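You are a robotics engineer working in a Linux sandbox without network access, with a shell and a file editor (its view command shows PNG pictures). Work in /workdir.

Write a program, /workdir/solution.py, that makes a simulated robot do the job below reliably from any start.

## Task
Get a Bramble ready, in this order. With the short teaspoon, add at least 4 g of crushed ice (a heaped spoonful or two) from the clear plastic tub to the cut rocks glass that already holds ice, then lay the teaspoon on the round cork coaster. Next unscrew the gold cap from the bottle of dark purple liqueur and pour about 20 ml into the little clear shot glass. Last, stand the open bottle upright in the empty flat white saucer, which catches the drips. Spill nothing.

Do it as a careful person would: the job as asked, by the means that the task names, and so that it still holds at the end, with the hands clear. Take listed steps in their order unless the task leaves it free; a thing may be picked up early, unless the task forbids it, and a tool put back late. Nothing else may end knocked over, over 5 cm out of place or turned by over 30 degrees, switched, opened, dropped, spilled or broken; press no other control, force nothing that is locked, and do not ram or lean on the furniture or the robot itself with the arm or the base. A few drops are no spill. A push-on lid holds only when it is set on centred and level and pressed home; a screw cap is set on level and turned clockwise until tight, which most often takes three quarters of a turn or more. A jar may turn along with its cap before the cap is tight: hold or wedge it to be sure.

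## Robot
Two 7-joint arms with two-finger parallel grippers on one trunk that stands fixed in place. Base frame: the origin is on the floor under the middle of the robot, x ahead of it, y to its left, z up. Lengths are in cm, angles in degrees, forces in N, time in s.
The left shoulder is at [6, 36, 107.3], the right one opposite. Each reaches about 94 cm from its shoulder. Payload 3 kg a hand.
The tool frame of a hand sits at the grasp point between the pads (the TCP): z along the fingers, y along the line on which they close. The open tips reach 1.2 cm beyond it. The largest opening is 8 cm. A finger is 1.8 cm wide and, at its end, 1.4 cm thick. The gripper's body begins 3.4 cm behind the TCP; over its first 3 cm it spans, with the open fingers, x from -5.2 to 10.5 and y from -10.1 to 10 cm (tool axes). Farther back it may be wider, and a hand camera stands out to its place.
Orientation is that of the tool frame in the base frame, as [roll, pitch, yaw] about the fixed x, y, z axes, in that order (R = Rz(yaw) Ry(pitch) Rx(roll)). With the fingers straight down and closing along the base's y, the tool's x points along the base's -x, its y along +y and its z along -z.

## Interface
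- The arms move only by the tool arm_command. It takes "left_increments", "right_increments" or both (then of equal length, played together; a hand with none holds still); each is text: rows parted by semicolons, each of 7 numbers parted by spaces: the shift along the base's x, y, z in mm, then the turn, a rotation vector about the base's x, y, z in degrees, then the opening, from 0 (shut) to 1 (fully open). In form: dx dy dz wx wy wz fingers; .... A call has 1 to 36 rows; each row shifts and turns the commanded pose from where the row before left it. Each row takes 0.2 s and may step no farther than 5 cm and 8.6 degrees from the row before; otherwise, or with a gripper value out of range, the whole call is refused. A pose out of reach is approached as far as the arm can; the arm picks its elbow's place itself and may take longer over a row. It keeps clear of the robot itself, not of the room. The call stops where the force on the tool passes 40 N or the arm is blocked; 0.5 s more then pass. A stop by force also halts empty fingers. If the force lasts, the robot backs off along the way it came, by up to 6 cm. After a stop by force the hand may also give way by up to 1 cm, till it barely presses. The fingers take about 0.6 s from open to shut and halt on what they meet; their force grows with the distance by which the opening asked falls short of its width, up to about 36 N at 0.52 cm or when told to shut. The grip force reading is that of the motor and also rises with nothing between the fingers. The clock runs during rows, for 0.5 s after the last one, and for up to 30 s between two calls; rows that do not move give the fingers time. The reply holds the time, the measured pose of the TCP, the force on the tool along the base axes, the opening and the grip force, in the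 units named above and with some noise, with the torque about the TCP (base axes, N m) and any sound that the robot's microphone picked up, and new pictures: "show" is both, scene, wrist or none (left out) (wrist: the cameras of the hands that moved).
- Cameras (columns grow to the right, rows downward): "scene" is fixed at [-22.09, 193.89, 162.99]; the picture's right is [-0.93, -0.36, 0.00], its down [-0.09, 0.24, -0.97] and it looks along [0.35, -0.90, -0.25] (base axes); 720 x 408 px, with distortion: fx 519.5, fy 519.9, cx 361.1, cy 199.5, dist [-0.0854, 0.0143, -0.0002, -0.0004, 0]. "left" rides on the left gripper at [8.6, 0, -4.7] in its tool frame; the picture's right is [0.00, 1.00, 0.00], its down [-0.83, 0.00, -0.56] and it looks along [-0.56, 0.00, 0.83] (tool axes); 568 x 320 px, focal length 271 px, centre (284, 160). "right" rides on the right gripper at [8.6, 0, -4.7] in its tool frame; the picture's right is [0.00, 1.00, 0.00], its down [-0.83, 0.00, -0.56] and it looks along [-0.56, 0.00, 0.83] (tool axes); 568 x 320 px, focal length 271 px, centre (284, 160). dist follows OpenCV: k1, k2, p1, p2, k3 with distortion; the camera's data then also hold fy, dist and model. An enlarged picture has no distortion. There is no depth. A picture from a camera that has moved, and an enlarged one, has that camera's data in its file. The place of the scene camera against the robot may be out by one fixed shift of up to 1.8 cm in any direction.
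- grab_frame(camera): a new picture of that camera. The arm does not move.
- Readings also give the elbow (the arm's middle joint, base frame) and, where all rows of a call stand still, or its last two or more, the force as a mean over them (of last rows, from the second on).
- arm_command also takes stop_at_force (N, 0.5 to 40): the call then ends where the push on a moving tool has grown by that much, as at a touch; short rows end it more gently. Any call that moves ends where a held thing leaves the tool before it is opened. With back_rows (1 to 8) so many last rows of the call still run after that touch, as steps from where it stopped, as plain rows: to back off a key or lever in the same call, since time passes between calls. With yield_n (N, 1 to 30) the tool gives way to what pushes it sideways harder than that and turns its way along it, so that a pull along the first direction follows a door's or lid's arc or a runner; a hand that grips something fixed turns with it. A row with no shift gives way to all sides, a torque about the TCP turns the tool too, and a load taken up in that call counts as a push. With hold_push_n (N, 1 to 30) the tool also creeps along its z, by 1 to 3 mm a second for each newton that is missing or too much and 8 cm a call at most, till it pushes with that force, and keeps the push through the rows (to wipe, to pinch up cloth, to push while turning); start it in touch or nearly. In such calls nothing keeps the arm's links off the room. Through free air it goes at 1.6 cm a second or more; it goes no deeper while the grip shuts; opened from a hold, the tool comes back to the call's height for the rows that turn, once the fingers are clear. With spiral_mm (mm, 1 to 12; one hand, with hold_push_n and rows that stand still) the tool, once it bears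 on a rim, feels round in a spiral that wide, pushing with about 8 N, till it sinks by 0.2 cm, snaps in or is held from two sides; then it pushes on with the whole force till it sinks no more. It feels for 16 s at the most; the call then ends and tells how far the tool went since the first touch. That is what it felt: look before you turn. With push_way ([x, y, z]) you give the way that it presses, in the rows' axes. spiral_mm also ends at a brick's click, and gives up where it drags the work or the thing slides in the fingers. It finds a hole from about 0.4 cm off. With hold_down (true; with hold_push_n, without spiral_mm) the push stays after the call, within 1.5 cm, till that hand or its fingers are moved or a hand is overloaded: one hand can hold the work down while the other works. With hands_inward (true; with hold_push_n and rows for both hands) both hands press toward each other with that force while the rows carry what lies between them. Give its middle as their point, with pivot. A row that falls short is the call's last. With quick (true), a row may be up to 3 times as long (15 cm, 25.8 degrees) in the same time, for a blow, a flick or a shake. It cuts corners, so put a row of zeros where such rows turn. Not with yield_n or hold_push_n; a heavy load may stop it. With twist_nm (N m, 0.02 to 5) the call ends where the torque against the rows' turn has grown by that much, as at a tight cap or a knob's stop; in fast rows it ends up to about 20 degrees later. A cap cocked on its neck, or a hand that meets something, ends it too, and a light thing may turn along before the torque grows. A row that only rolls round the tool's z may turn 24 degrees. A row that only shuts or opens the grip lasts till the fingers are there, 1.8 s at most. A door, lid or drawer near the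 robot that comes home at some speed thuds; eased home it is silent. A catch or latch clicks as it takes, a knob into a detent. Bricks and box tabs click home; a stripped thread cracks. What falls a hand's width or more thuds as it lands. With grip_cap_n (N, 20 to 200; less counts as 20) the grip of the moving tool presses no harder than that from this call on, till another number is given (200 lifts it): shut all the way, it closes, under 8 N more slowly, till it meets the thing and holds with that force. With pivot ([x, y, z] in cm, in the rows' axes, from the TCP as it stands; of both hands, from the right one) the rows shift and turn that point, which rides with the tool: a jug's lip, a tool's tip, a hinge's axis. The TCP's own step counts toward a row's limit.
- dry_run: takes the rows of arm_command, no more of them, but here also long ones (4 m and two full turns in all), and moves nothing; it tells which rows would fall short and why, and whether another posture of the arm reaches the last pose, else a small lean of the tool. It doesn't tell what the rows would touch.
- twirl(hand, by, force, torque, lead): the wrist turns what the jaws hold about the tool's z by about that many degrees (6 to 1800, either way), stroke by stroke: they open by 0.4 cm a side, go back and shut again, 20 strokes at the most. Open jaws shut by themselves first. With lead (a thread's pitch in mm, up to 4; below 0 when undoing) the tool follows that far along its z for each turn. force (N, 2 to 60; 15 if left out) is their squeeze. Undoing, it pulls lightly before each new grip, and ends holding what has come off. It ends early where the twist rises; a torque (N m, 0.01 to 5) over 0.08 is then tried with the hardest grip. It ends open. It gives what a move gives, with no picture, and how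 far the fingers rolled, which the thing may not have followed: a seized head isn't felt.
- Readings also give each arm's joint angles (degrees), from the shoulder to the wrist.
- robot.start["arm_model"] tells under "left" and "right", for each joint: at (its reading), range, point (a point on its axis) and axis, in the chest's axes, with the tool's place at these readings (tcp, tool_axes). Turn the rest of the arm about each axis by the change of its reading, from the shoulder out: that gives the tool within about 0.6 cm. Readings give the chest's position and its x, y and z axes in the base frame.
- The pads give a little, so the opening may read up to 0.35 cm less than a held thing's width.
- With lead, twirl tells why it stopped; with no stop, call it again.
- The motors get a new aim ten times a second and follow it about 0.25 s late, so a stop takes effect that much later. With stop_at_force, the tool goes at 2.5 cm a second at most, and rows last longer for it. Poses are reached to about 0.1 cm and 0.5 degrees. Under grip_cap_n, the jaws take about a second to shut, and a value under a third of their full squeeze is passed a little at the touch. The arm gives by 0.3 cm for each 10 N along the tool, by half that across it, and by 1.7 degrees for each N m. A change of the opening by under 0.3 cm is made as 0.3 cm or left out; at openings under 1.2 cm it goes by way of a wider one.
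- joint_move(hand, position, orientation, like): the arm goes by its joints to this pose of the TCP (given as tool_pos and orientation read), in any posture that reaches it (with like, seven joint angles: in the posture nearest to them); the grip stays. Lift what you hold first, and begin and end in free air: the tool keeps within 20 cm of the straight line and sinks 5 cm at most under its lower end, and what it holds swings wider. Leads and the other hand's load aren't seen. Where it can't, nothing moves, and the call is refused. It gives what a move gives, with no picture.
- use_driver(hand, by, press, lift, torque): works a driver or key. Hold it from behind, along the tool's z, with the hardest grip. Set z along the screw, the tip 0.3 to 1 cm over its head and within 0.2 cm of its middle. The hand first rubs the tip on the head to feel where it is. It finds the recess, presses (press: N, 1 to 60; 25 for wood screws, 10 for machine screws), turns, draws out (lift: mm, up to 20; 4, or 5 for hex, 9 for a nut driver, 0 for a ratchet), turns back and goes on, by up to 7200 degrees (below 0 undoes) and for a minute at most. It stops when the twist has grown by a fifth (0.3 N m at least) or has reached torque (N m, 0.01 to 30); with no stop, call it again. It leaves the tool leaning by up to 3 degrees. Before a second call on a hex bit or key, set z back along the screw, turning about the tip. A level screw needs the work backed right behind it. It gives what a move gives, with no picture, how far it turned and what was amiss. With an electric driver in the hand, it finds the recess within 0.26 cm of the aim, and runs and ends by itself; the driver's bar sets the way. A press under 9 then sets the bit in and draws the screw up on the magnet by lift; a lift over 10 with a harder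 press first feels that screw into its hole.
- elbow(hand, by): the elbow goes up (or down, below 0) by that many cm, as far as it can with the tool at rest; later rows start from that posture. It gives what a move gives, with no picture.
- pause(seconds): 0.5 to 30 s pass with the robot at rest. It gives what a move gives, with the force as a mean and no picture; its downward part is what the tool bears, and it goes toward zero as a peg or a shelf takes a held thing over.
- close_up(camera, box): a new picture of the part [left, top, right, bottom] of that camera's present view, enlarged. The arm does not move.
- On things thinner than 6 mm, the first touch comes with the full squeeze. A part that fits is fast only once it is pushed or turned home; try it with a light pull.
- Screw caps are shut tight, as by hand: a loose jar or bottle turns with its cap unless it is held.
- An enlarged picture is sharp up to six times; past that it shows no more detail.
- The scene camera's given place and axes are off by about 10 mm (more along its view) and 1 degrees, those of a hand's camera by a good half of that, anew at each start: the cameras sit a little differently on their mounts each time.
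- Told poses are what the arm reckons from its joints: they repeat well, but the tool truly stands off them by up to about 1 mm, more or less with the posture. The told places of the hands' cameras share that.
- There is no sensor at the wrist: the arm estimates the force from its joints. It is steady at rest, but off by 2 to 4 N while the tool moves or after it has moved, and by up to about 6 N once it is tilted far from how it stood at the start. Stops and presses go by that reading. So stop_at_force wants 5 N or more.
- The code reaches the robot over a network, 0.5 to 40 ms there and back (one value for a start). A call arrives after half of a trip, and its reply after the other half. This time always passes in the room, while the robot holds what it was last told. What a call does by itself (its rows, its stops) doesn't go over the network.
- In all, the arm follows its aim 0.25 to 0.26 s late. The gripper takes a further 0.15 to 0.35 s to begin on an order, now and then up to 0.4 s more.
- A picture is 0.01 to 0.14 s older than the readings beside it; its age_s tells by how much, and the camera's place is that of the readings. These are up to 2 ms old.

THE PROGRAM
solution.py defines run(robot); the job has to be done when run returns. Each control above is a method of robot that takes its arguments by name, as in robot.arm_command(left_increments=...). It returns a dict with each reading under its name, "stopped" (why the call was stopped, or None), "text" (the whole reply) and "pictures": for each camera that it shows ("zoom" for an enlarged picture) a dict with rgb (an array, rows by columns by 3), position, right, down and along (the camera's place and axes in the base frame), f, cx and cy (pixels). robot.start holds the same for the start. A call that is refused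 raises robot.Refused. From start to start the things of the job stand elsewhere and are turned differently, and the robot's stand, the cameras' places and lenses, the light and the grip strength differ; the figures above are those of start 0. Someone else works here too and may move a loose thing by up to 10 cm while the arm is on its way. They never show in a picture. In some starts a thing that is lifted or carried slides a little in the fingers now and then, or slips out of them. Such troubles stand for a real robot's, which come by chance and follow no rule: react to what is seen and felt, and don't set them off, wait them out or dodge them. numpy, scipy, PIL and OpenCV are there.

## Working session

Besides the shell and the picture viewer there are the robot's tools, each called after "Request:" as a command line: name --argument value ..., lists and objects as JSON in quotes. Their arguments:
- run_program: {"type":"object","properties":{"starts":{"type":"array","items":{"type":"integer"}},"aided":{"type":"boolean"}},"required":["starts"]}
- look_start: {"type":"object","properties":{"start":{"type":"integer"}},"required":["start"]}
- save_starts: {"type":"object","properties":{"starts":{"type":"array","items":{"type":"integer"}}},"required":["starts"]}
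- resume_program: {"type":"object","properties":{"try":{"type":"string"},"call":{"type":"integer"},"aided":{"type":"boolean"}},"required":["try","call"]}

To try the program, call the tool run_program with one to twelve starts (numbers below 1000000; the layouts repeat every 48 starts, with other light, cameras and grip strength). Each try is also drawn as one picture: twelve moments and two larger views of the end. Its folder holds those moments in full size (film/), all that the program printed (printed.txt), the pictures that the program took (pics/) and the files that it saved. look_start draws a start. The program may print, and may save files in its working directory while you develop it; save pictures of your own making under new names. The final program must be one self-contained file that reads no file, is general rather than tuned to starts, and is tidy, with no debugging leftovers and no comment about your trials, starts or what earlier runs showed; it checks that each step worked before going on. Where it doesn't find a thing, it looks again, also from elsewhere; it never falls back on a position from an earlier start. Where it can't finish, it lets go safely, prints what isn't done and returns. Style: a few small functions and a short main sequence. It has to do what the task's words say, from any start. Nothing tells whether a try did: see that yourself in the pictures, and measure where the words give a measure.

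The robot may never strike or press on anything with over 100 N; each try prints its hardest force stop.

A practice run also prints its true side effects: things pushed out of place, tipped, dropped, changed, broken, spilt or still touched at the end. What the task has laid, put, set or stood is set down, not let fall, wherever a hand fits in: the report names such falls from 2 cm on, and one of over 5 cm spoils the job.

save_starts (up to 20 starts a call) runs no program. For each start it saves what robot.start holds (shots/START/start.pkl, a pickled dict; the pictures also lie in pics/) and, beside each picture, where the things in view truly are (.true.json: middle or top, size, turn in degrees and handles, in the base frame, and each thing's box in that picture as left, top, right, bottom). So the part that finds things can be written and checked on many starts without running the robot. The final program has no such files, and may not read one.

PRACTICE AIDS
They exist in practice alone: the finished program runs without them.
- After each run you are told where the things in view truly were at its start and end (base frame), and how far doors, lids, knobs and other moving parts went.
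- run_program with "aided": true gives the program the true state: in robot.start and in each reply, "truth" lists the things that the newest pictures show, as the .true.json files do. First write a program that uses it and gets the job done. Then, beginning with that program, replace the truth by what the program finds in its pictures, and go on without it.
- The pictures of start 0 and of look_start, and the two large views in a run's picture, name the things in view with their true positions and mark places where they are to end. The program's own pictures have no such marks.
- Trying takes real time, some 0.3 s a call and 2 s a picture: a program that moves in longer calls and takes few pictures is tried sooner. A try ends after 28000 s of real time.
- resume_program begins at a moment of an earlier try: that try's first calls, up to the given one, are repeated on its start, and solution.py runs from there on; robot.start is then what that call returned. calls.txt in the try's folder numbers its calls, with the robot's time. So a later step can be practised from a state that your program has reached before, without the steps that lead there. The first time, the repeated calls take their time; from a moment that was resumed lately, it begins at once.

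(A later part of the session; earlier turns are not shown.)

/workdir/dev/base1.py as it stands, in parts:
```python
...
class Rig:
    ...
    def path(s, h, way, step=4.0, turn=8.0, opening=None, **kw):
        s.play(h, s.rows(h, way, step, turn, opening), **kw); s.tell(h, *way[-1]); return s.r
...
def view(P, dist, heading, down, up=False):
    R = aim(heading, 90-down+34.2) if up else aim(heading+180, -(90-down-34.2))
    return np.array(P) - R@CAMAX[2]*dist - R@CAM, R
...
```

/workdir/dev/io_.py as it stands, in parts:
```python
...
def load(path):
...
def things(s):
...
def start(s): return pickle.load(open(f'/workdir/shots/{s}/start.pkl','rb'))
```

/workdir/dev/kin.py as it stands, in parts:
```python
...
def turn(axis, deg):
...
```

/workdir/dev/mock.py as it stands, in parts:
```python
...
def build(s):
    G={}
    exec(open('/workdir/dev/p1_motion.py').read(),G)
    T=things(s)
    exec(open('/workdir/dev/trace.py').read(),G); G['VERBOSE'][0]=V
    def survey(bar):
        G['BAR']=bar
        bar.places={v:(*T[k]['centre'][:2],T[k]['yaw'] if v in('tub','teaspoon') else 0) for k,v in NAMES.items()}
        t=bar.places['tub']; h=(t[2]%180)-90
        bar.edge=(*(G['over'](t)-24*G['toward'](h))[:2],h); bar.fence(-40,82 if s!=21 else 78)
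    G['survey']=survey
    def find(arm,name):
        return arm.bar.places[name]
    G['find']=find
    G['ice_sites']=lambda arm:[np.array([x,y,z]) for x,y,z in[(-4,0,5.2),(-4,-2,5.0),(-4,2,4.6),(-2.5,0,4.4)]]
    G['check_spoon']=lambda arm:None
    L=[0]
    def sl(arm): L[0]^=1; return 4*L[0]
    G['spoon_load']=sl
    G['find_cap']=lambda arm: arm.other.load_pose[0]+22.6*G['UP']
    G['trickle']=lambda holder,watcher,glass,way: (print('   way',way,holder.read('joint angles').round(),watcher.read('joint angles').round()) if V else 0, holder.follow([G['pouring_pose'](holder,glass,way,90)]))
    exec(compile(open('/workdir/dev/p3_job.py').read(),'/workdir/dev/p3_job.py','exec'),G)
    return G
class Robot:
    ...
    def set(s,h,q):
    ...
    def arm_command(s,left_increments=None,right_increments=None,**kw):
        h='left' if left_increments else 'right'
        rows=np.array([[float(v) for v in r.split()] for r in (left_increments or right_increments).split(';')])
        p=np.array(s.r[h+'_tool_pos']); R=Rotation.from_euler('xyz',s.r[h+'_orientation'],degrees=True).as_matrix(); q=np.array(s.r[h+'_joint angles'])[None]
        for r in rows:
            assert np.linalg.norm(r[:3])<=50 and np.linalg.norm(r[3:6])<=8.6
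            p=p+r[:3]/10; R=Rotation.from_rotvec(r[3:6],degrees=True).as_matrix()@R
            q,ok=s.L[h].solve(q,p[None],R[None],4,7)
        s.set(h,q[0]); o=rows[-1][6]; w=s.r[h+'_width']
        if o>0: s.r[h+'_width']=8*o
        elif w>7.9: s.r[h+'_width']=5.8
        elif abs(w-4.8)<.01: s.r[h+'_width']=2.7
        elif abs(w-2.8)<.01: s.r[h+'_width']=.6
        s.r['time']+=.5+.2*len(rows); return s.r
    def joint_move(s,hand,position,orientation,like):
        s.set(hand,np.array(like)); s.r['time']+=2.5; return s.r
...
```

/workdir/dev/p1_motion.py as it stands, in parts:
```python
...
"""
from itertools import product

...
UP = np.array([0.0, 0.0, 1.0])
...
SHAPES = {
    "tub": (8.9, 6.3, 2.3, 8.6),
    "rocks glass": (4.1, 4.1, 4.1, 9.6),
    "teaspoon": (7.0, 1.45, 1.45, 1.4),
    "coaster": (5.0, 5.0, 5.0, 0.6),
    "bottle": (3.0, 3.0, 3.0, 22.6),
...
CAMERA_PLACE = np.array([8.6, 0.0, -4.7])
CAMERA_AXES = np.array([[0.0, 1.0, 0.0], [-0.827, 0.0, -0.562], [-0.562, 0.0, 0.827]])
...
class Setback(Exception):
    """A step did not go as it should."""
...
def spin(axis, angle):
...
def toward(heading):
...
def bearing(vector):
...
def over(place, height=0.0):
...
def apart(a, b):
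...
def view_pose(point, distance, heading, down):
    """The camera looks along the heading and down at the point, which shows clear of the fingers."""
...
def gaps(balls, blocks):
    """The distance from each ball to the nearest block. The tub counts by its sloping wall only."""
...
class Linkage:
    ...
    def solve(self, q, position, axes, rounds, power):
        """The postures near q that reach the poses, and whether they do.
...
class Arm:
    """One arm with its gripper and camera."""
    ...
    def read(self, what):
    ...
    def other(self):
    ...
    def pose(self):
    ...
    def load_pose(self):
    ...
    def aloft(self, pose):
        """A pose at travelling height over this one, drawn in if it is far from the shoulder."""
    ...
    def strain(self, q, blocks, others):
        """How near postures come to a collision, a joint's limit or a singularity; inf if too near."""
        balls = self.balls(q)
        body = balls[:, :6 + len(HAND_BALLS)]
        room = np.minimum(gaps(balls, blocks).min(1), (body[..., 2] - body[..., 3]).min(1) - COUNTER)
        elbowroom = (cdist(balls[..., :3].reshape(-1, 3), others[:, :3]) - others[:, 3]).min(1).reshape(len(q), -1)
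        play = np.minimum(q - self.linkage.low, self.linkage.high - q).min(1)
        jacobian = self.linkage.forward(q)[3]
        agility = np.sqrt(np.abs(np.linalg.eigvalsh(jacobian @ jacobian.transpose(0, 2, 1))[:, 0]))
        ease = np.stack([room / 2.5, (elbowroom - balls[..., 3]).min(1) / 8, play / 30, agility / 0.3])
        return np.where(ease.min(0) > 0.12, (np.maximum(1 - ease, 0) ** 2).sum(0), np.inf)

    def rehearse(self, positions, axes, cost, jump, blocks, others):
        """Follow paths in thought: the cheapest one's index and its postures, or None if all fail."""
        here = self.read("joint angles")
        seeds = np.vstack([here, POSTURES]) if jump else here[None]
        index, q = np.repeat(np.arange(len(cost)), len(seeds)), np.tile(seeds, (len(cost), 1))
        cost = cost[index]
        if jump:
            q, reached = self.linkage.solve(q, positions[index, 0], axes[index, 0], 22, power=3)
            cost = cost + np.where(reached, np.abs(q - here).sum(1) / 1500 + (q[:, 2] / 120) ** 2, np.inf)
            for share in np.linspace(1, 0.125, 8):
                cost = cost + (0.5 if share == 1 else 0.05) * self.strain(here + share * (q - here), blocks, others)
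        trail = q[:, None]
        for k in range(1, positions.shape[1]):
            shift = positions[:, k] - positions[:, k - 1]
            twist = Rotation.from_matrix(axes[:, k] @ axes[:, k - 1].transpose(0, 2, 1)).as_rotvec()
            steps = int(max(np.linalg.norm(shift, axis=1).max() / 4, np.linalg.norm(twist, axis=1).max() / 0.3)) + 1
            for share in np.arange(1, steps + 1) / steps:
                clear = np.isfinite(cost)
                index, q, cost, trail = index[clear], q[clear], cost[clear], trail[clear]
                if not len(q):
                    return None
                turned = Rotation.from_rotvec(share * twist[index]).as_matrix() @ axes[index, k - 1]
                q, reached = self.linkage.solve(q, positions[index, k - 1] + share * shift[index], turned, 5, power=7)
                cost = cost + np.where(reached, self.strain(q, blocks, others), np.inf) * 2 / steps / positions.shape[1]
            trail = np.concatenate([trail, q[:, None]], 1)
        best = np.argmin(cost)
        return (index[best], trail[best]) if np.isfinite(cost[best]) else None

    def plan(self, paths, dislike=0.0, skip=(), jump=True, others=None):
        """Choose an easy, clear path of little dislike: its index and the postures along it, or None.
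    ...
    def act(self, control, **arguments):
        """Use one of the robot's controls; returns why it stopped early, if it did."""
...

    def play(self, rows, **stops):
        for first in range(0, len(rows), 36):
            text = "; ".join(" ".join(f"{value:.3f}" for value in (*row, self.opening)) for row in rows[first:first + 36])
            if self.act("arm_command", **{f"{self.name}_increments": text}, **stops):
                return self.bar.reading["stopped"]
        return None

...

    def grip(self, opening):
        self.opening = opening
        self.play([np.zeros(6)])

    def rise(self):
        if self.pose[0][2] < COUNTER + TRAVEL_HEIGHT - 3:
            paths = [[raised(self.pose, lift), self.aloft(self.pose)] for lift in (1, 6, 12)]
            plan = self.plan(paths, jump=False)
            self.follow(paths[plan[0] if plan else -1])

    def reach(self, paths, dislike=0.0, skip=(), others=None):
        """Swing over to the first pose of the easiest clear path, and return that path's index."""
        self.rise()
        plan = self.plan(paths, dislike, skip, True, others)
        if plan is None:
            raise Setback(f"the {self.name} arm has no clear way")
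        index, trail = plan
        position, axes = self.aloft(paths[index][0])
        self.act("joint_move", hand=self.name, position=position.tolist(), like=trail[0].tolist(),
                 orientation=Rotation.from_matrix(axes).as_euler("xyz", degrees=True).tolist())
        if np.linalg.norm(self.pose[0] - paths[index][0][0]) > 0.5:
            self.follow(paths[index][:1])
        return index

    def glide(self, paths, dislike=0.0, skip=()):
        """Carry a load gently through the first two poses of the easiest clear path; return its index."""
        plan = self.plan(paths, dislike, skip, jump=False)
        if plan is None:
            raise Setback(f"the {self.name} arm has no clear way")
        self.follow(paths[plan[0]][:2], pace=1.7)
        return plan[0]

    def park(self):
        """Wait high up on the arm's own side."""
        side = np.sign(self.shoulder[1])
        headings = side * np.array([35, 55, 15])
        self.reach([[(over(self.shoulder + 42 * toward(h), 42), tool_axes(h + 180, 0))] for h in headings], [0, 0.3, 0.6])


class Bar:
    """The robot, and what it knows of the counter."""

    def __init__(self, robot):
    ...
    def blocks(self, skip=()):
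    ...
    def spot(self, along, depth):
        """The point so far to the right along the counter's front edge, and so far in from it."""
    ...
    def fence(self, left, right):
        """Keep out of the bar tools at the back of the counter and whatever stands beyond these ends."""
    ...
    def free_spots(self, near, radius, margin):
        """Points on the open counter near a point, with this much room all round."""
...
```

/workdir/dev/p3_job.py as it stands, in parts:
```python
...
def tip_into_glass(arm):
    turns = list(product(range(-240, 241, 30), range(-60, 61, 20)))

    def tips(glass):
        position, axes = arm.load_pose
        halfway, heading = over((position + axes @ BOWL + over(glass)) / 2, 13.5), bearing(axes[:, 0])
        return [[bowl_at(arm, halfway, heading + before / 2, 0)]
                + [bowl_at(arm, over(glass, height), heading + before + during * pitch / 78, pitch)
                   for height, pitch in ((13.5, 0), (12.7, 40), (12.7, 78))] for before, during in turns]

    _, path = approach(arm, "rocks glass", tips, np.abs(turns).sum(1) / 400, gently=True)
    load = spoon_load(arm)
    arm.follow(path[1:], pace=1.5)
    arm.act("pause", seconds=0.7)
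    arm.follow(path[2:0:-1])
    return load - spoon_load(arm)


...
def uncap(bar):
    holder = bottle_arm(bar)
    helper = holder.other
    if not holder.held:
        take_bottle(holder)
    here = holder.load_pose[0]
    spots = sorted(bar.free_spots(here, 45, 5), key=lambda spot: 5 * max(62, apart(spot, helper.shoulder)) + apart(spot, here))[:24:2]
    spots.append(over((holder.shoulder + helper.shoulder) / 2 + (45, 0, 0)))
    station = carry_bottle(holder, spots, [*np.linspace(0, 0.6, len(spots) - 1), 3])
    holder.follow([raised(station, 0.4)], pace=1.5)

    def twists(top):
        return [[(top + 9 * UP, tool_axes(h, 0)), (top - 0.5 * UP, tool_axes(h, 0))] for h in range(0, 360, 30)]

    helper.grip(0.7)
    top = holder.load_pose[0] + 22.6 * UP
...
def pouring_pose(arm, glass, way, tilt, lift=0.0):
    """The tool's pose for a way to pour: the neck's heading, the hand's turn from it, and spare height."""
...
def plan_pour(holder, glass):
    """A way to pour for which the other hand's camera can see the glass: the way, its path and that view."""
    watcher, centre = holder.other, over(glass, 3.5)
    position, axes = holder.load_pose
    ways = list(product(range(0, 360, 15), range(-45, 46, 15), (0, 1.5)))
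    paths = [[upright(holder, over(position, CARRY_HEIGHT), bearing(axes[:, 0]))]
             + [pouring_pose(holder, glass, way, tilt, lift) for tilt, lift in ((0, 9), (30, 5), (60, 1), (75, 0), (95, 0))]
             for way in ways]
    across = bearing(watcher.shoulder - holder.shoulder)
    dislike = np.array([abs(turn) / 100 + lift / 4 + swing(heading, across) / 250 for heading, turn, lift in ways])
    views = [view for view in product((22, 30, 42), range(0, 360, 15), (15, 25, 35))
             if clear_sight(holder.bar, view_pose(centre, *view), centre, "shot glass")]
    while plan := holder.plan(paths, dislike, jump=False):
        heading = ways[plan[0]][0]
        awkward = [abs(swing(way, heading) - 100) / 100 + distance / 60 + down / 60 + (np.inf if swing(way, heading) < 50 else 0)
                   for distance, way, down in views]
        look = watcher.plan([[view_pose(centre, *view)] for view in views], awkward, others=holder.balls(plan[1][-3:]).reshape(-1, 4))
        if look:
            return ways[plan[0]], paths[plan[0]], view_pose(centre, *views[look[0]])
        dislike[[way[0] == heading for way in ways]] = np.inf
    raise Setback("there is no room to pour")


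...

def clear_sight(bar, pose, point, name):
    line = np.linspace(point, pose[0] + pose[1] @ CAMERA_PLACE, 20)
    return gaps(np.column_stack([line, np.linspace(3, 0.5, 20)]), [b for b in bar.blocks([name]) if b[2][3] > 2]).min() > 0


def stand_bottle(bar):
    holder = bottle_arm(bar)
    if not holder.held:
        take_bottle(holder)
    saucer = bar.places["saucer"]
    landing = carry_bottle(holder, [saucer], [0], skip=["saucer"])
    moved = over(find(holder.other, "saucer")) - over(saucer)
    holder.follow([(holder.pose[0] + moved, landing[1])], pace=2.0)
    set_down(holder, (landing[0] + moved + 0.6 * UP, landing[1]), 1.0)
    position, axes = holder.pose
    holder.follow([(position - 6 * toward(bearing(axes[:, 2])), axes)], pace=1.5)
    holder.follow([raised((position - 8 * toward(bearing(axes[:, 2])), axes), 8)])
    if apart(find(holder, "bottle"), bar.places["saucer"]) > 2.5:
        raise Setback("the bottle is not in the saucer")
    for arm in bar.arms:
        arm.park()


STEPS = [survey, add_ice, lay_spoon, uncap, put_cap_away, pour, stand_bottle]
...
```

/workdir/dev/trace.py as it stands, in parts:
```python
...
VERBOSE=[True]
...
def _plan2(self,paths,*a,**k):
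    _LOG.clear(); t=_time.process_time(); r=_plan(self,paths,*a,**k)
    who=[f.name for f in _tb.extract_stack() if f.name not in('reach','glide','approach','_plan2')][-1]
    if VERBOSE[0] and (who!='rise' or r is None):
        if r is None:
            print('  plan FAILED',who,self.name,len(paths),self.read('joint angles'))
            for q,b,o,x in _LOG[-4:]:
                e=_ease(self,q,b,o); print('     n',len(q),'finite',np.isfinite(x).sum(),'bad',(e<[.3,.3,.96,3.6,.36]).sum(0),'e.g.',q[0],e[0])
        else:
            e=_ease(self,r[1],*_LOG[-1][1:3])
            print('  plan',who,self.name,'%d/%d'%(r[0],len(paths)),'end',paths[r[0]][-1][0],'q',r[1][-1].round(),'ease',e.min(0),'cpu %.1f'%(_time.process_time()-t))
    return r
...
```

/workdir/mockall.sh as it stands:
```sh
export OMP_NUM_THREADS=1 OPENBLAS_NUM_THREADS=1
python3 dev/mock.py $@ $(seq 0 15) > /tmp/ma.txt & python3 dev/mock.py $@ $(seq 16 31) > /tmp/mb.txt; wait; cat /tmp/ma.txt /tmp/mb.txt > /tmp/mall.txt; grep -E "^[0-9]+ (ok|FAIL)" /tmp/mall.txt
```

```bash
cd /workdir; python3 - <<'E'
s=open('/workdir/dev/p1_motion.py').read()
s=s.replace("np.where(ease.min(0) > 0.12, (np.maximum(1 - ease, 0) ** 2).sum(0), np.inf)","np.where(ease.min(0) > 0.12, (np.maximum(1 - ease, 0) ** 2).sum(0) + (q[:, 2] / 80) ** 4, np.inf)")
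s=s.replace("np.abs(q - here).sum(1) / 1500 + (q[:, 2] / 120) ** 2","np.abs(q - here).sum(1) / 1500 + (q[:, 2] / 150) ** 2")
a=s.index("    def play(self, rows"); b=s.index("    def grip(self")
s=s[:a]+'''    def increments(self, rows):
        text = "; ".join(" ".join(f"{value:.3f}" for value in (*row, self.opening)) for row in rows)
        return {f"{self.name}_increments": text}

    def legs(self, path):
        """The shift (mm) and turn that lead from the present pose to each pose of the path in turn."""
        return [np.r_[10 * (to[0] - at[0]), Rotation.from_matrix(to[1] @ at[1].T).as_rotvec(degrees=True)]
                for at, to in zip([self.pose] + path, path)]

    def can_follow(self, path):
        return "row " not in str(self.bar.robot.dry_run(**self.increments(self.legs(path))).get(f"{self.name} hand would fall short"))

    def play(self, rows, **stops):
        for first in range(0, len(rows), 36):
            if self.act("arm_command", **self.increments(rows[first:first + 36]), **stops):
                return self.bar.reading["stopped"]
        return None

    def follow(self, path, pace=4.0, **stops):
        """Go through the poses in straight lines, by pace cm a row at the most."""
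        rows, (position, axes) = [], path[-1]
        for leg in self.legs(path):
            count = int(max(np.linalg.norm(leg[:3]) / 10 / pace, np.linalg.norm(leg[3:]) / min(8, 2 + 2 * pace))) + 1
            rows += [leg / count] * count
        stopped = self.play(rows, **stops)
        if stopped or np.linalg.norm(self.pose[0] - position) > 0.8 or np.trace(axes @ self.pose[1].T) < 2.997:
            raise Setback(f"the {self.name} arm did not get there: {stopped or 'it fell short'}")

'''+s[b:]
a=s.index("    def reach(self, paths"); b=s.index("    def park(self)")
s=s[:a]+'''    def reach(self, paths, dislike=0.0, skip=(), others=None):
        """Swing over to the first pose of the easiest clear path, and return that path's index."""
        self.rise()
        dislike = np.zeros(len(paths)) + dislike
        while plan := self.plan(paths, dislike, skip, True, others):
            index, trail = plan
            position, axes = self.aloft(paths[index][0])
            with suppress(self.bar.robot.Refused):
                self.act("joint_move", hand=self.name, position=position.tolist(), like=trail[0].tolist(),
                         orientation=Rotation.from_matrix(axes).as_euler("xyz", degrees=True).tolist())
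                if self.can_follow(paths[index]):
                    self.follow(paths[index][:1])
                    return index
            dislike[index] = np.inf
        raise Setback(f"the {self.name} arm has no clear way")

    def straight_way(self, paths, dislike=0.0, skip=()):
        """The clear paths that the arm can follow from where it is, as plans, the easiest first."""
        dislike = np.zeros(len(paths)) + dislike
        while plan := self.plan(paths, dislike, skip, jump=False):
            if self.can_follow(paths[plan[0]]):
                yield plan
            dislike[plan[0]] = np.inf

    def glide(self, paths, dislike=0.0, skip=()):
        """Carry a load gently through the first two poses of the easiest clear path; return its index."""
        for index, _ in self.straight_way(paths, dislike, skip):
            self.follow(paths[index][:2], pace=1.7)
            return index
        raise Setback(f"the {self.name} arm has no clear way")

'''+s[b:]
s=s.replace('''            plan = self.plan(paths, jump=False)
            self.follow(paths[plan[0] if plan else -1])''','''            self.follow(paths[next(self.straight_way(paths), [-1])[0]])''')
s=s.replace("from itertools import product","from contextlib import suppress\nfrom itertools import product")
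open('/workdir/dev/p1_motion.py','w').write(s)

s=open('/workdir/dev/p3_job.py').read()
s=s.replace("np.abs(turns).sum(1) / 400","np.abs(turns).sum(1) / 900")
s=s.replace('''    spots = sorted(bar.free_spots(here, 45, 5), key=lambda spot: 5 * max(62, apart(spot, helper.shoulder)) + apart(spot, here))[:24:2]
''','''    spots = [spot for spot in bar.free_spots(here, 60, 5) if apart(spot, helper.shoulder) < 64]
    spots = sorted(spots, key=lambda spot: apart(spot, here))[:30:3]
''')
s=s.replace('''    while plan := holder.plan(paths, dislike, jump=False):''','''    for plan in holder.straight_way(paths, dislike):''').replace('''        dislike[[way[0] == heading for way in ways]] = np.inf
''','')
open('/workdir/dev/p3_job.py','w').write(s)
s=open('/workdir/dev/trace.py').read()
s=s.replace("('reach','glide',","('reach','glide','straight_way',")
s+='''
_can=Arm.can_follow
def _can2(self,path):
    r=_can(self,path)
    if not r and VERBOSE[0]: print('  DRY RUN says no:',self.bar.robot.dry_run(**self.increments(self.legs(path)))['text'][:300])
    return r
Arm.can_follow=_can2
'''
open('/workdir/dev/trace.py','w').write(s)
s=open('/workdir/dev/mock.py').read()
s=s.replace("    def joint_move(","""    def dry_run(s,left_increments=None,right_increments=None):
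        h='left' if left_increments else 'right'
        rows=np.array([[float(v) for v in r.split()] for r in (left_increments or right_increments).split(';')])
        p=np.array(s.r[h+'_tool_pos']); R=Rotation.from_euler('xyz',s.r[h+'_orientation'],degrees=True).as_matrix(); q=np.array(s.r[h+'_joint angles'])[None]
        for k,r in enumerate(rows):
            n=int(max(np.linalg.norm(r[:3])/25,np.linalg.norm(r[3:6])/6))+1
            for _ in range(n):
                p=p+r[:3]/10/n; R=Rotation.from_rotvec(r[3:6]/n,degrees=True).as_matrix()@R
                q,ok=s.L[h].solve(q,p[None],R[None],3,7)
                if not ok[0]: return {h+' hand would fall short':'row %d'%k,'text':'row %d'%k}
        return {}
    def joint_move(""").replace("R[None],4,7)","R[None],3,7)")
open('/workdir/dev/mock.py','w').write(s)
E
bash mockall.sh -v | grep -v ok;  grep -E "plan (tip_into)" /tmp/mall.txt | cut -c1-150 | awk 'NR%2==1'; grep -c DRY /tmp/mall.txt
```

```text
4 FAIL Setback('the left arm did not get there: it fell short') ['add_ice:157', 'tip_into_glass:143', 'follow:316']
13 FAIL Setback('the left arm did not get there: it fell short') ['add_ice:155', 'scoop:122', 'approach:12', 'reach:329', 'rise:325', 'follow:316']
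16 FAIL Setback('the left arm did not get there: it fell short') ['add_ice:157', 'tip_into_glass:141', 'follow:316']
21 FAIL Setback('the left arm did not get there: it fell short') ['add_ice:157', 'tip_into_glass:143', 'follow:316']
  plan tip_into_glass left 57/119 end [ 72.3   4.4 109.6] q [ 69.  41. -50.  79. -12.  64.  84.] ease [ 0.9 13.9 41.2 34.9  2.4] cpu 0.1
  plan tip_into_glass left 56/119 end [ 61.9  11.4 109.6] q [ 41.   2. -10. 120. -51.  48.  93.] ease [ 0.9 13.9 47.1 25.8  4.1] cpu 0.2
  plan tip_into_glass left 57/119 end [ 71.8  10.6 109.6] q [ 60.  28. -38.  90. -28.  60.  90.] ease [ 0.9 13.9 45.6 28.7  3. ] cpu 0.2
  plan tip_into_glass left 57/119 end [ 67.8   8.9 109.6] q [ 62.  22. -33.  96. -34.  62.  96.] ease [ 0.9 13.9 44.2 22.8  3.4] cpu 0.2
  plan tip_into_glass left 52/119 end [ 67.9   2.8 109.6] q [ 68.  37. -42.  78. -19.  76.  97.] ease [ 0.9 13.9 37.5 21.8  2.9] cpu 0.2
  plan tip_into_glass left 52/119 end [ 64.8   2.9 108.8] q [ 90.  51. -70.  87.  -6.  71.  92.] ease [ 0.9 13.4 34.4 26.7  3.1] cpu 0.3
  plan tip_into_glass left 56/119 end [ 66.    8.3 109.6] q [ 54.  11. -24. 109. -45.  47.  89.] ease [ 0.9 13.9 46.1 30.1  3.6] cpu 0.1
  plan tip_into_glass left 57/119 end [ 72.    5.6 108.8] q [ 80.  48. -64.  85. -12.  58.  86.] ease [ 0.9 13.4 37.6 32.9  2.5] cpu 0.1
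  plan tip_into_glass right 59/119 end [ 48.3 -45.7 108.8] q [ 18. -36. -42. 154.  41.  39. -97.] ease [ 0.9 13.4 58.5 20.1  3.7] cpu 0.3
  plan tip_into_glass left 57/119 end [ 72.8   4.4 109.6] q [ 72.  45. -56.  77.  -6.  64.  81.] ease [ 0.9 13.9 40.3 36.7  2.3] cpu 0.2
  plan tip_into_glass left 57/119 end [ 76.5   7.2 109.6] q [ 66.  49. -56.  72.  -2.  63.  76.] ease [ 0.9 13.9 42.2 39.   1.6] cpu 0.1
  plan tip_into_glass left 56/119 end [ 69.   -3.9 109.6] q [ 78.  38. -52.  86. -12.  51.  74.] ease [ 0.9 13.9 35.6 36.2  2.1] cpu 0.1
  plan tip_into_glass left 53/119 end [ 73.4  11.6 109.6] q [ -7.  32.  23.  78.  31.  73. -98.] ease [ 0.9 13.9 44.6 64.9  2.8] cpu 0.2
  plan tip_into_glass left 57/119 end [ 70.9  13.4 108.8] q [ 82.  36. -64. 100. -25.  50.  91.] ease [ 0.9 13.4 39.9 27.8  3.1] cpu 0.1
  plan tip_into_glass left 57/119 end [ 71.5   1.2 109.6] q [ 64.  40. -40.  73. -18.  69.  89.] ease [ 0.9 13.9 38.1 29.6  2.3] cpu 0.1
  plan tip_into_glass left 51/119 end [ 67.4  12.8 109.6] q [ 48.  12. -21. 107. -45.  53.  93.] ease [ 0.9 13.9 48.8 25.6  3.3] cpu 0.1
  plan tip_into_glass left 57/119 end [ 72.2  10.5 109.6] q [ 66.  32. -47.  90. -22.  58.  87.] ease [ 0.9 13.9 43.8 32.5  2.9] cpu 0.1
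  plan tip_into_glass left 57/119 end [ 68.7  11.5 109.6] q [ 58.  20. -32.  98. -36.  60.  96.] ease [ 0.9 13.9 46.9 23.4  3.3] cpu 0.2
  plan tip_into_glass left 56/119 end [ 65.9   9.1 109.6] q [ 53.  10. -24. 111. -46.  47.  89.] ease [ 0.9 13.9 46.7 30.   3.6] cpu 0.1
  plan tip_into_glass left 57/119 end [ 77.    6.3 109.6] q [ 65.  51. -57.  68.   0.  65.  76.] ease [ 0.9 13.9 42.5 37.9  1.2] cpu 0.1
  plan tip_into_glass left 52/119 end [ 66.2   8.7 109.6] q [ 84.  36. -60.  94. -24.  67. 100.] ease [ 0.9 14.1 38.8 19.5  3.3] cpu 0.3
  plan tip_into_glass left 57/119 end [ 77.3  14.4 109.6] q [ 54.  35. -39.  82. -22.  58.  83.] ease [ 0.9 13.9 46.7 36.4  2.1] cpu 0.1
  plan tip_into_glass left 57/119 end [ 71.8  10.2 108.8] q [ 81.  42. -64.  94. -18.  53.  88.] ease [ 0.9 13.4 38.6 30.8  2.9] cpu 0.1
  plan tip_into_glass left 57/119 end [ 66.8   0.7 109.6] q [ 70.  32. -40.  84. -24.  68.  94.] ease [ 0.9 13.9 36.1 24.8  3.1] cpu 0.1
  plan tip_into_glass left 57/119 end [ 68.6   8.6 109.6] q [ 71.  27. -47.  95. -25.  60.  91.] ease [ 0.9 13.9 43.4 27.8  3.2] cpu 0.2
  plan tip_into_glass left 57/119 end [ 72.9   1.7 109.6] q [ 70.  48. -54.  71.  -5.  68.  81.] ease [ 0.9 13.9 39.  34.2  2. ] cpu 0.1
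  plan tip_into_glass left 57/119 end [ 72.5   9.4 108.8] q [ 82.  48. -68.  91. -11.  53.  84.] ease [ 0.9 13.4 37.6 35.1  2.7] cpu 0.1
  plan tip_into_glass left 56/119 end [ 66.4   9.7 109.6] q [ 41.  10. -11. 110. -48.  48.  90.] ease [ 0.9 13.9 47.4 29.2  3.7] cpu 0.1
  plan tip_into_glass left 51/119 end [ 63.2   5.4 109.6] q [ 70.  15. -37. 106. -39.  57.  96.] ease [ 0.9 13.9 41.3 23.2  3.6] cpu 0.2
  plan tip_into_glass left 51/119 end [ 67.1  10.3 109.6] q [ 87.  24. -62. 109. -40.  47.  96.] ease [ 0.9 14.1 42.7 22.8  3.3] cpu 0.2
0
```

```bash
cd /workdir; cat > t5.py <<'E'
import sys; sys.path.insert(0,'dev')
from p1_motion import *
from io_ import things,start
np.set_printoptions(precision=2,suppress=True,linewidth=200)
for s in range(0,32,3):
    S=start(s)
    for h in('left','right'):
        p=S['pictures'][h]; R=Rotation.from_euler('xyz',S[h+'_orientation'],degrees=True).as_matrix()
        print(s,h,R.T@(np.array(p['position'])-S[h+'_tool_pos']),np.array(p['along'])@R,p['f'],p['cx'],p['cy'],p['rgb'].shape,[k for k in p if k not in('rgb','position','right','down','along','f','cx','cy')])
E
python3 t5.py; df -h /workdir | tail -1; python3 mont.py v/m1.png 3 1 runs/011_start0/pics/0{32,49,51,53,56,58,60,63,64}_zoom.png
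```

```text
0 left [ 8.58  0.02 -4.73] [-0.56  0.    0.83] 271.2 284.0 160.0 (320, 568, 3) ['age_s']
0 right [ 8.54  0.04 -4.77] [-0.56  0.    0.83] 271.2 284.0 160.0 (320, 568, 3) ['age_s']
3 left [ 8.59  0.01 -4.76] [-0.56  0.    0.83] 271.2 284.0 160.0 (320, 568, 3) ['age_s']
3 right [ 8.55  0.01 -4.76] [-0.56 -0.    0.83] 271.2 284.0 160.0 (320, 568, 3) ['age_s']
6 left [ 8.57  0.03 -4.76] [-0.56 -0.    0.83] 271.2 284.0 160.0 (320, 568, 3) ['age_s']
6 right [ 8.65 -0.06 -4.8 ] [-0.56  0.    0.83] 271.2 284.0 160.0 (320, 568, 3) ['age_s']
9 left [ 8.56  0.01 -4.77] [-0.56  0.    0.83] 271.2 284.0 160.0 (320, 568, 3) ['age_s']
9 right [ 8.59  0.02 -4.79] [-0.56  0.    0.83] 271.2 284.0 160.0 (320, 568, 3) ['age_s']
12 left [ 8.47 -0.01 -4.62] [-0.56 -0.    0.83] 271.2 284.0 160.0 (320, 568, 3) ['age_s']
12 right [ 8.62  0.06 -4.78] [-0.56 -0.    0.83] 271.2 284.0 160.0 (320, 568, 3) ['age_s']
15 left [ 8.56  0.01 -4.74] [-0.56 -0.    0.83] 271.2 284.0 160.0 (320, 568, 3) ['age_s']
15 right [ 8.59 -0.08 -4.8 ] [-0.56 -0.    0.83] 271.2 284.0 160.0 (320, 568, 3) ['age_s']
18 left [ 8.6  -0.   -4.75] [-0.56  0.    0.83] 271.2 284.0 160.0 (320, 568, 3) ['age_s']
18 right [ 8.63  0.01 -4.77] [-0.56  0.    0.83] 271.2 284.0 160.0 (320, 568, 3) ['age_s']
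21 left [ 8.58 -0.01 -4.73] [-0.56  0.    0.83] 271.2 284.0 160.0 (320, 568, 3) ['age_s']
21 right [ 8.52  0.02 -4.78] [-0.56  0.    0.83] 271.2 284.0 160.0 (320, 568, 3) ['age_s']
24 left [ 8.58  0.02 -4.74] [-0.56  0.    0.83] 271.2 284.0 160.0 (320, 568, 3) ['age_s']
24 right [ 8.64  0.03 -4.77] [-0.56  0.    0.83] 271.2 284.0 160.0 (320, 568, 3) ['age_s']
27 left [ 8.6   0.01 -4.74] [-0.56  0.    0.83] 271.2 284.0 160.0 (320, 568, 3) ['age_s']
27 right [ 8.52 -0.05 -4.76] [-0.56 -0.    0.83] 271.2 284.0 160.0 (320, 568, 3) ['age_s']
30 left [ 8.58 -0.   -4.73] [-0.56  0.    0.83] 271.2 284.0 160.0 (320, 568, 3) ['age_s']
30 right [ 8.53  0.   -4.8 ] [-0.56  0.    0.83] 271.2 284.0 160.0 (320, 568, 3) ['age_s']
/dev/vda        252G  1.6G   80G   2% /
```

View /workdir/v/m1.png

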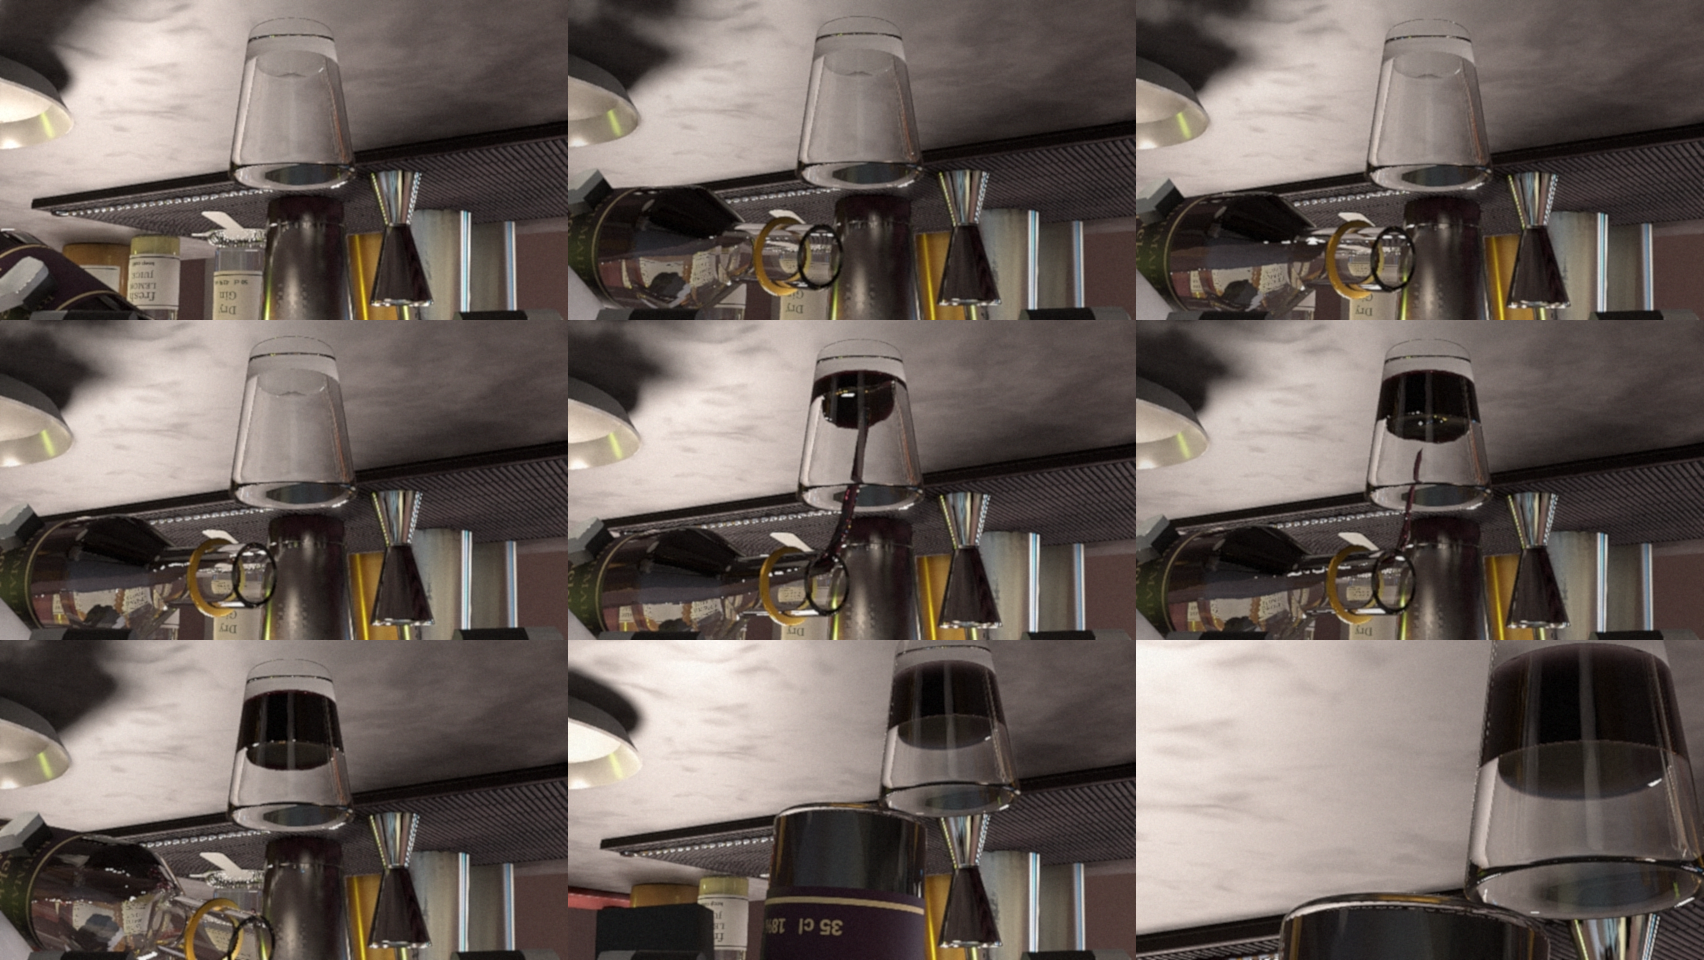

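```bash
cd /workdir; cat > dev/p2_camera.py <<'E'


# ---------------------------------------------------------------- pictures

class Picture:
    """A picture from a hand's camera, and the way from points in the room to its pixels."""

    def __init__(self, arm, data):
        self.arm, self.tool = arm, arm.pose[1]
        self.rgb, self.focal, self.middle = data["rgb"], data["f"], np.array([data["cx"], data["cy"]])
        self.told = np.array(data["position"]), np.array([data["right"], data["down"], data["along"]])

    def camera(self, error=None):
        """The camera's place and axes, corrected for how it truly sits on its mount."""
        error = self.arm.camera_error if error is None else error
        return self.told[0] + self.tool @ error[:3], self.told[1] @ spin(self.tool @ error[3:], 1.0).T

    def pixels(self, points, error=None):
        position, axes = self.camera(error)
        seen = (points - position) @ axes.T
        return self.middle + self.focal * seen[..., :2] / np.maximum(seen[..., 2:], 0.1)

    def sample(self, points, image=None):
        """The colours at a grid of points; NaN outside the picture."""
        image = self.rgb.astype(np.float32) if image is None else image
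        return cv2.remap(image, self.pixels(points).astype(np.float32), None, cv2.INTER_LINEAR, borderValue=(np.nan,) * 3)


def snapshot(arm):
    return Picture(arm, arm.bar.robot.grab_frame(camera=arm.name)["pictures"][arm.name])


def close_up(arm, point, radius):
    """An enlarged picture of a ball about the point, or None if the point is out of view."""
    lens = arm.bar.robot.start["pictures"][arm.name]
    position, axes = arm.pose
    seen = CAMERA_AXES @ (axes.T @ (point - position) - CAMERA_PLACE)
    size, scale = np.array(lens["rgb"].shape[1::-1]), lens["f"] / max(seen[2], 0.1)
    middle, reach = (lens["cx"], lens["cy"]) + scale * seen[:2], scale * radius
    if (middle < 0).any() or (middle > size).any():
        return None
    box = [*np.maximum(middle - reach, 0), *np.minimum(middle + reach, size - 1)]
    return Picture(arm, arm.bar.robot.close_up(camera=arm.name, box=[int(side) for side in box])["pictures"]["zoom"])


def grid(centre, first, second, half_sizes, step):
    """Points on a plane, in rows along the first direction and columns along the second."""
    a, b = (np.arange(-round(half / step), round(half / step) + 1) * step for half in half_sizes)
    return centre + a[:, None, None] * first + b[None, :, None] * second


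def clear_sight(bar, pose, point, name):
    line = np.linspace(point, pose[0] + pose[1] @ CAMERA_PLACE, 20)
    return gaps(np.column_stack([line, np.linspace(3, 0.5, 20)]), [b for b in bar.blocks([name]) if b[2][3] > 2]).min() > 0


def look_at(arm, point, name=None, headings=range(0, 360, 30), distances=(28, 38, 52), downs=(70, 50, 35)):
    """Bring the camera to where it has a free view of the point."""
    views = [view for view in product(distances, headings, downs) if clear_sight(arm.bar, view_pose(point, *view), point, name)]
    arm.reach([[view_pose(point, *view)] for view in views], [distance / 25 - down / 70 for distance, _, down in views])
E
cat > dev/stub.py <<'E'


import json as _json, pickle as _pickle
NAMES={'teaspoon':'teaspoon','ice tub':'tub','cut rocks glass':'rocks glass','spare coaster':'coaster','blackberry liqueur bottle':'bottle','shot glass':'shot glass','lemon slice dish':'saucer','lid':'cap'}
TRUTH={}; SEEN=set(); TAG=['']; SHOTS=[]
class Spy:
    def __init__(s,robot):
        s.robot=robot; s.start=robot.start; s.Refused=robot.Refused; s.note(robot.start); s.last=robot.start
    def note(s,r):
        SEEN.clear()
        for t in r.get('truth',[]):
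            n=NAMES.get(t['name'])
            if n:
                old=TRUTH.get(n); SEEN.add(n)
                held=[a for a in BAR[0].arms if a.held==n] if BAR else []
                if old and not held and apart(old['centre'],t['centre'])>.6 and n!='cap': print('  ** MOVED',n,old['centre'],'->',t['centre'],t['yaw'],t['tilt'],'t',s.last.get('time'),'hands',s.last['left_tool_pos'],s.last['right_tool_pos'])
                TRUTH[n]=t
    def __getattr__(s,name):
        def call(**k):
            r=getattr(s.robot,name)(**k)
            if 'time' in r: s.last=r
            s.note(r)
            if r.get('stopped') and VERBOSE[0]: print('  stop:',name,r['stopped'][:110])
            for key in r:
                if 'sound' in key or 'heard' in key: print('  SOUND',r[key])
            if name in('grab_frame','close_up'):
                pic=list(r['pictures'].values())[0]; a=[a for a in BAR[0].arms if a.name==k['camera']][0]
                who=[f.name for f in _tb.extract_stack()][-6:-2]
                SHOTS.append(dict(pic={**pic,'rgb':cv2.imencode('.png',pic['rgb'])[1]},kind=name,hand=a.name,pose=a.pose,width=float(a.read('width')),held=a.held,hold=a.hold,other=(a.other.pose,a.other.held,a.other.hold),tag=TAG[0],who=who,truth=dict(TRUTH),seen=set(SEEN),places=dict(BAR[0].places),edge=BAR[0].edge,time=s.last['time'],error=a.camera_error.copy()))
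            if name=='arm_command' and BAR:
                for a in BAR[0].arms:
                    if a.held in SEEN and a.held!='cap':
                        p,A=a.load_pose; c=p+A@[0,0,SHAPES[a.held][3]/2]; e=A.T@(np.array(TRUTH[a.held]['centre'])-c); tilt=TRUTH[a.held]['tilt']-np.degrees(np.arccos(min(1,A[2,2])))
                        key=(a.held,); last=DRIFT.get(key,(np.zeros(3),0))
                        if np.linalg.norm(e-last[0])>.3 or abs(tilt-last[1])>2.5: print('  ~~ in hand',a.held,'off',e,'tilt off %.0f'%tilt,'t',r['time'],'w',a.read('width'),'z %.1f'%(p[2]-90)); DRIFT[key]=(e,tilt)
            return r
        return call
BAR=[]; DRIFT={}
def true_place(n):
    t=TRUTH[n]; return (t['centre'][0],t['centre'][1],t['yaw'] if n in('tub','teaspoon') else 0)
def dump():
    _pickle.dump(SHOTS,open('shots.pkl','wb'))
E
cat > dev/stub_vision.py <<'E'


def survey(bar):
    t=true_place('tub'); h=(t[2]%180)-90
    bar.places={'tub':t}; bar.edge=(*(over(t)-24*toward(h))[:2],h); bar.fence(-40,82)
    bar.clutter.append(('unknown',(*bar.spot(0,20)[:2],h),(20,200,0,23)))
    for arm,views in zip(bar.arms,(((-8,30),(10,-5),(28,-35)),((28,35),(48,0),(68,-30)))):
        for along,turn in views:
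            TAG[0]='survey'
            try: look_at(arm,bar.spot(along,14),headings=[h+turn],distances=(44,56,70),downs=(62,50,40)); snapshot(arm)
            except Setback as e: print('no view',along,e)
        arm.park()
    bar.clutter.pop()
    bar.places={n:true_place(n) for n in TRUTH if n!='cap'}; print(bar.places)
def find(arm,name):
    bar=arm.bar; TAG[0]='find '+name; size=SHAPES[name]
    c=over(bar.places[name],size[3]/2)
    pic=close_up(arm,c,max(size[0],size[3]/2)+3)
    if pic is None or name not in SEEN or arm.pose[0][2]>128:
        free=arm.other if arm.held else arm
        look_at(free,c,name); close_up(free,c,max(size[0],size[3]/2)+3)
    bar.places[name]=true_place(name); return bar.places[name]
def ice_sites(arm):
    bar=arm.bar; tub=bar.places['tub']; TAG[0]='relief'
    look_at(arm,over(tub,4),'tub',distances=(26,32),downs=(80,70))
    A=close_up(arm,over(tub,5),11); p,R=arm.pose
    arm.follow([(p+5*R[:,1],R)]); B=close_up(arm,over(tub,5),11)
    tub=bar.places['tub']=true_place('tub')
    zs=np.arange(1,8,.2); S=[]
    for z in zs:
        a,b=[np.nan_to_num(P.sample(grid(over(tub,z),toward(tub[2]),toward(tub[2]+90),(8,5.5),.1)).mean(2)) for P in(A,B)]
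        a,b=[x-cv2.GaussianBlur(x,(0,0),4) for x in(a,b)]
        m=lambda x:cv2.GaussianBlur(x,(0,0),7)
        S.append(m(a*b)/np.sqrt(m(a*a)*m(b*b)+1))
    H=zs[np.array(S).argmax(0)]
    print(H[10:-9:10,15:-14:10].T)
    return [np.array([x,y,np.median(H[80+10*x-10:80+10*x+11,55+10*y-8:55+10*y+9])]) for x in(-4,-3,-2,0,2,3,4) for y in(-2,0,2)]
def check_spoon(arm):
    TAG[0]='check spoon'; snapshot(arm)
_L=[0]
def spoon_load(arm):
    TAG[0]='load'; _L[0]^=1
    if not _L[0]: snapshot(arm)
    return 4*_L[0]
def find_cap(arm):
    TAG[0]='cap'; close_up(arm,arm.other.load_pose[0]+22.6*UP,4)
    return np.array(TRUTH['cap']['centre'])+UP
def trickle(holder,watcher,glass,way):
    TAG[0]='lip'; close_up(watcher,over(glass,6),9)
    TAG[0]='level'
    ref=close_up(watcher,over(glass,4.5),6.5); sight=over(glass,2.5)-ref.camera()[0]
    plane=grid(over(glass,3),UP,toward(bearing(sight)+90),(3.5,1.0),.04); slope=-sight[2]/np.hypot(*sight[:2])
    before=ref.sample(plane).mean(2)
    def ml():
        now=close_up(watcher,over(glass,4.5),6.5).sample(plane).mean(2)
        e=np.median(((now+5)/(before+5)<.55).sum(0))*.04; d=max(0,e-3.4*.96*slope)
        return e,np.pi*d*(1.6+.065*d)**2
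    def step(a,b):
        p,q=[pouring_pose(holder,glass,way,t) for t in(a,b)]
        holder.play([np.r_[10*(q[0]-p[0]),Rotation.from_matrix(q[1]@p[1].T).as_rotvec(degrees=True)]])
    holder.follow([pouring_pose(holder,glass,way,76)],pace=1); tilt=76; last=0
    for k in range(90):
        e,v=ml(); A=holder.load_pose[1]
        print('tilt %.2f read %.2f t %.1f dark %.2f ml %.1f'%(tilt,np.degrees(np.arccos(A[2,2])),holder.bar.reading['time'],e,v))
        if v+(v-last)*.7>19: break
        d=.5 if e<.1 else .15 if v-last<1 else 0
        step(tilt,tilt+d); tilt+=d; last=v
    step(tilt,tilt-5); holder.act('pause',seconds=1); print('final',ml())
E
cat > dev/devrun.py <<'E'


def run(robot):
    robot=Spy(robot); bar=Bar(robot); BAR.append(bar); bar.ice_added=0
    try:
        for step in STEPS:
            print('==',step.__name__,bar.reading['time'],'real %.0f'%(_time.time()-T0)); step(bar)
        print('== done',bar.reading['time'],'real %.0f'%(_time.time()-T0))
    except Exception as e:
        print('FAILED',repr(e),[f'{f.name}:{f.lineno}' for f in _tb.extract_tb(e.__traceback__)])
    dump()
T0=_time.time()
E
python3 - <<'E'
s=open('/workdir/dev/p3_job.py').read()
a=s.index("def clear_sight"); b=s.index("def stand_bottle")
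s=s[:a]+s[b:]
open('/workdir/dev/p3_job.py','w').write(s)
s=open('/workdir/dev/mock.py').read()
s=s.replace("    T=things(s)\n","    exec(open('/workdir/dev/p2_camera.py').read(),G)\n    T=things(s)\n")
open('/workdir/dev/mock.py','w').write(s)
E
cat dev/p1_motion.py dev/p2_camera.py dev/trace.py dev/stub.py dev/stub_vision.py dev/p3_job.py dev/devrun.py > solution.py; python3 -c "import solution"
```

```text
(no output)
```

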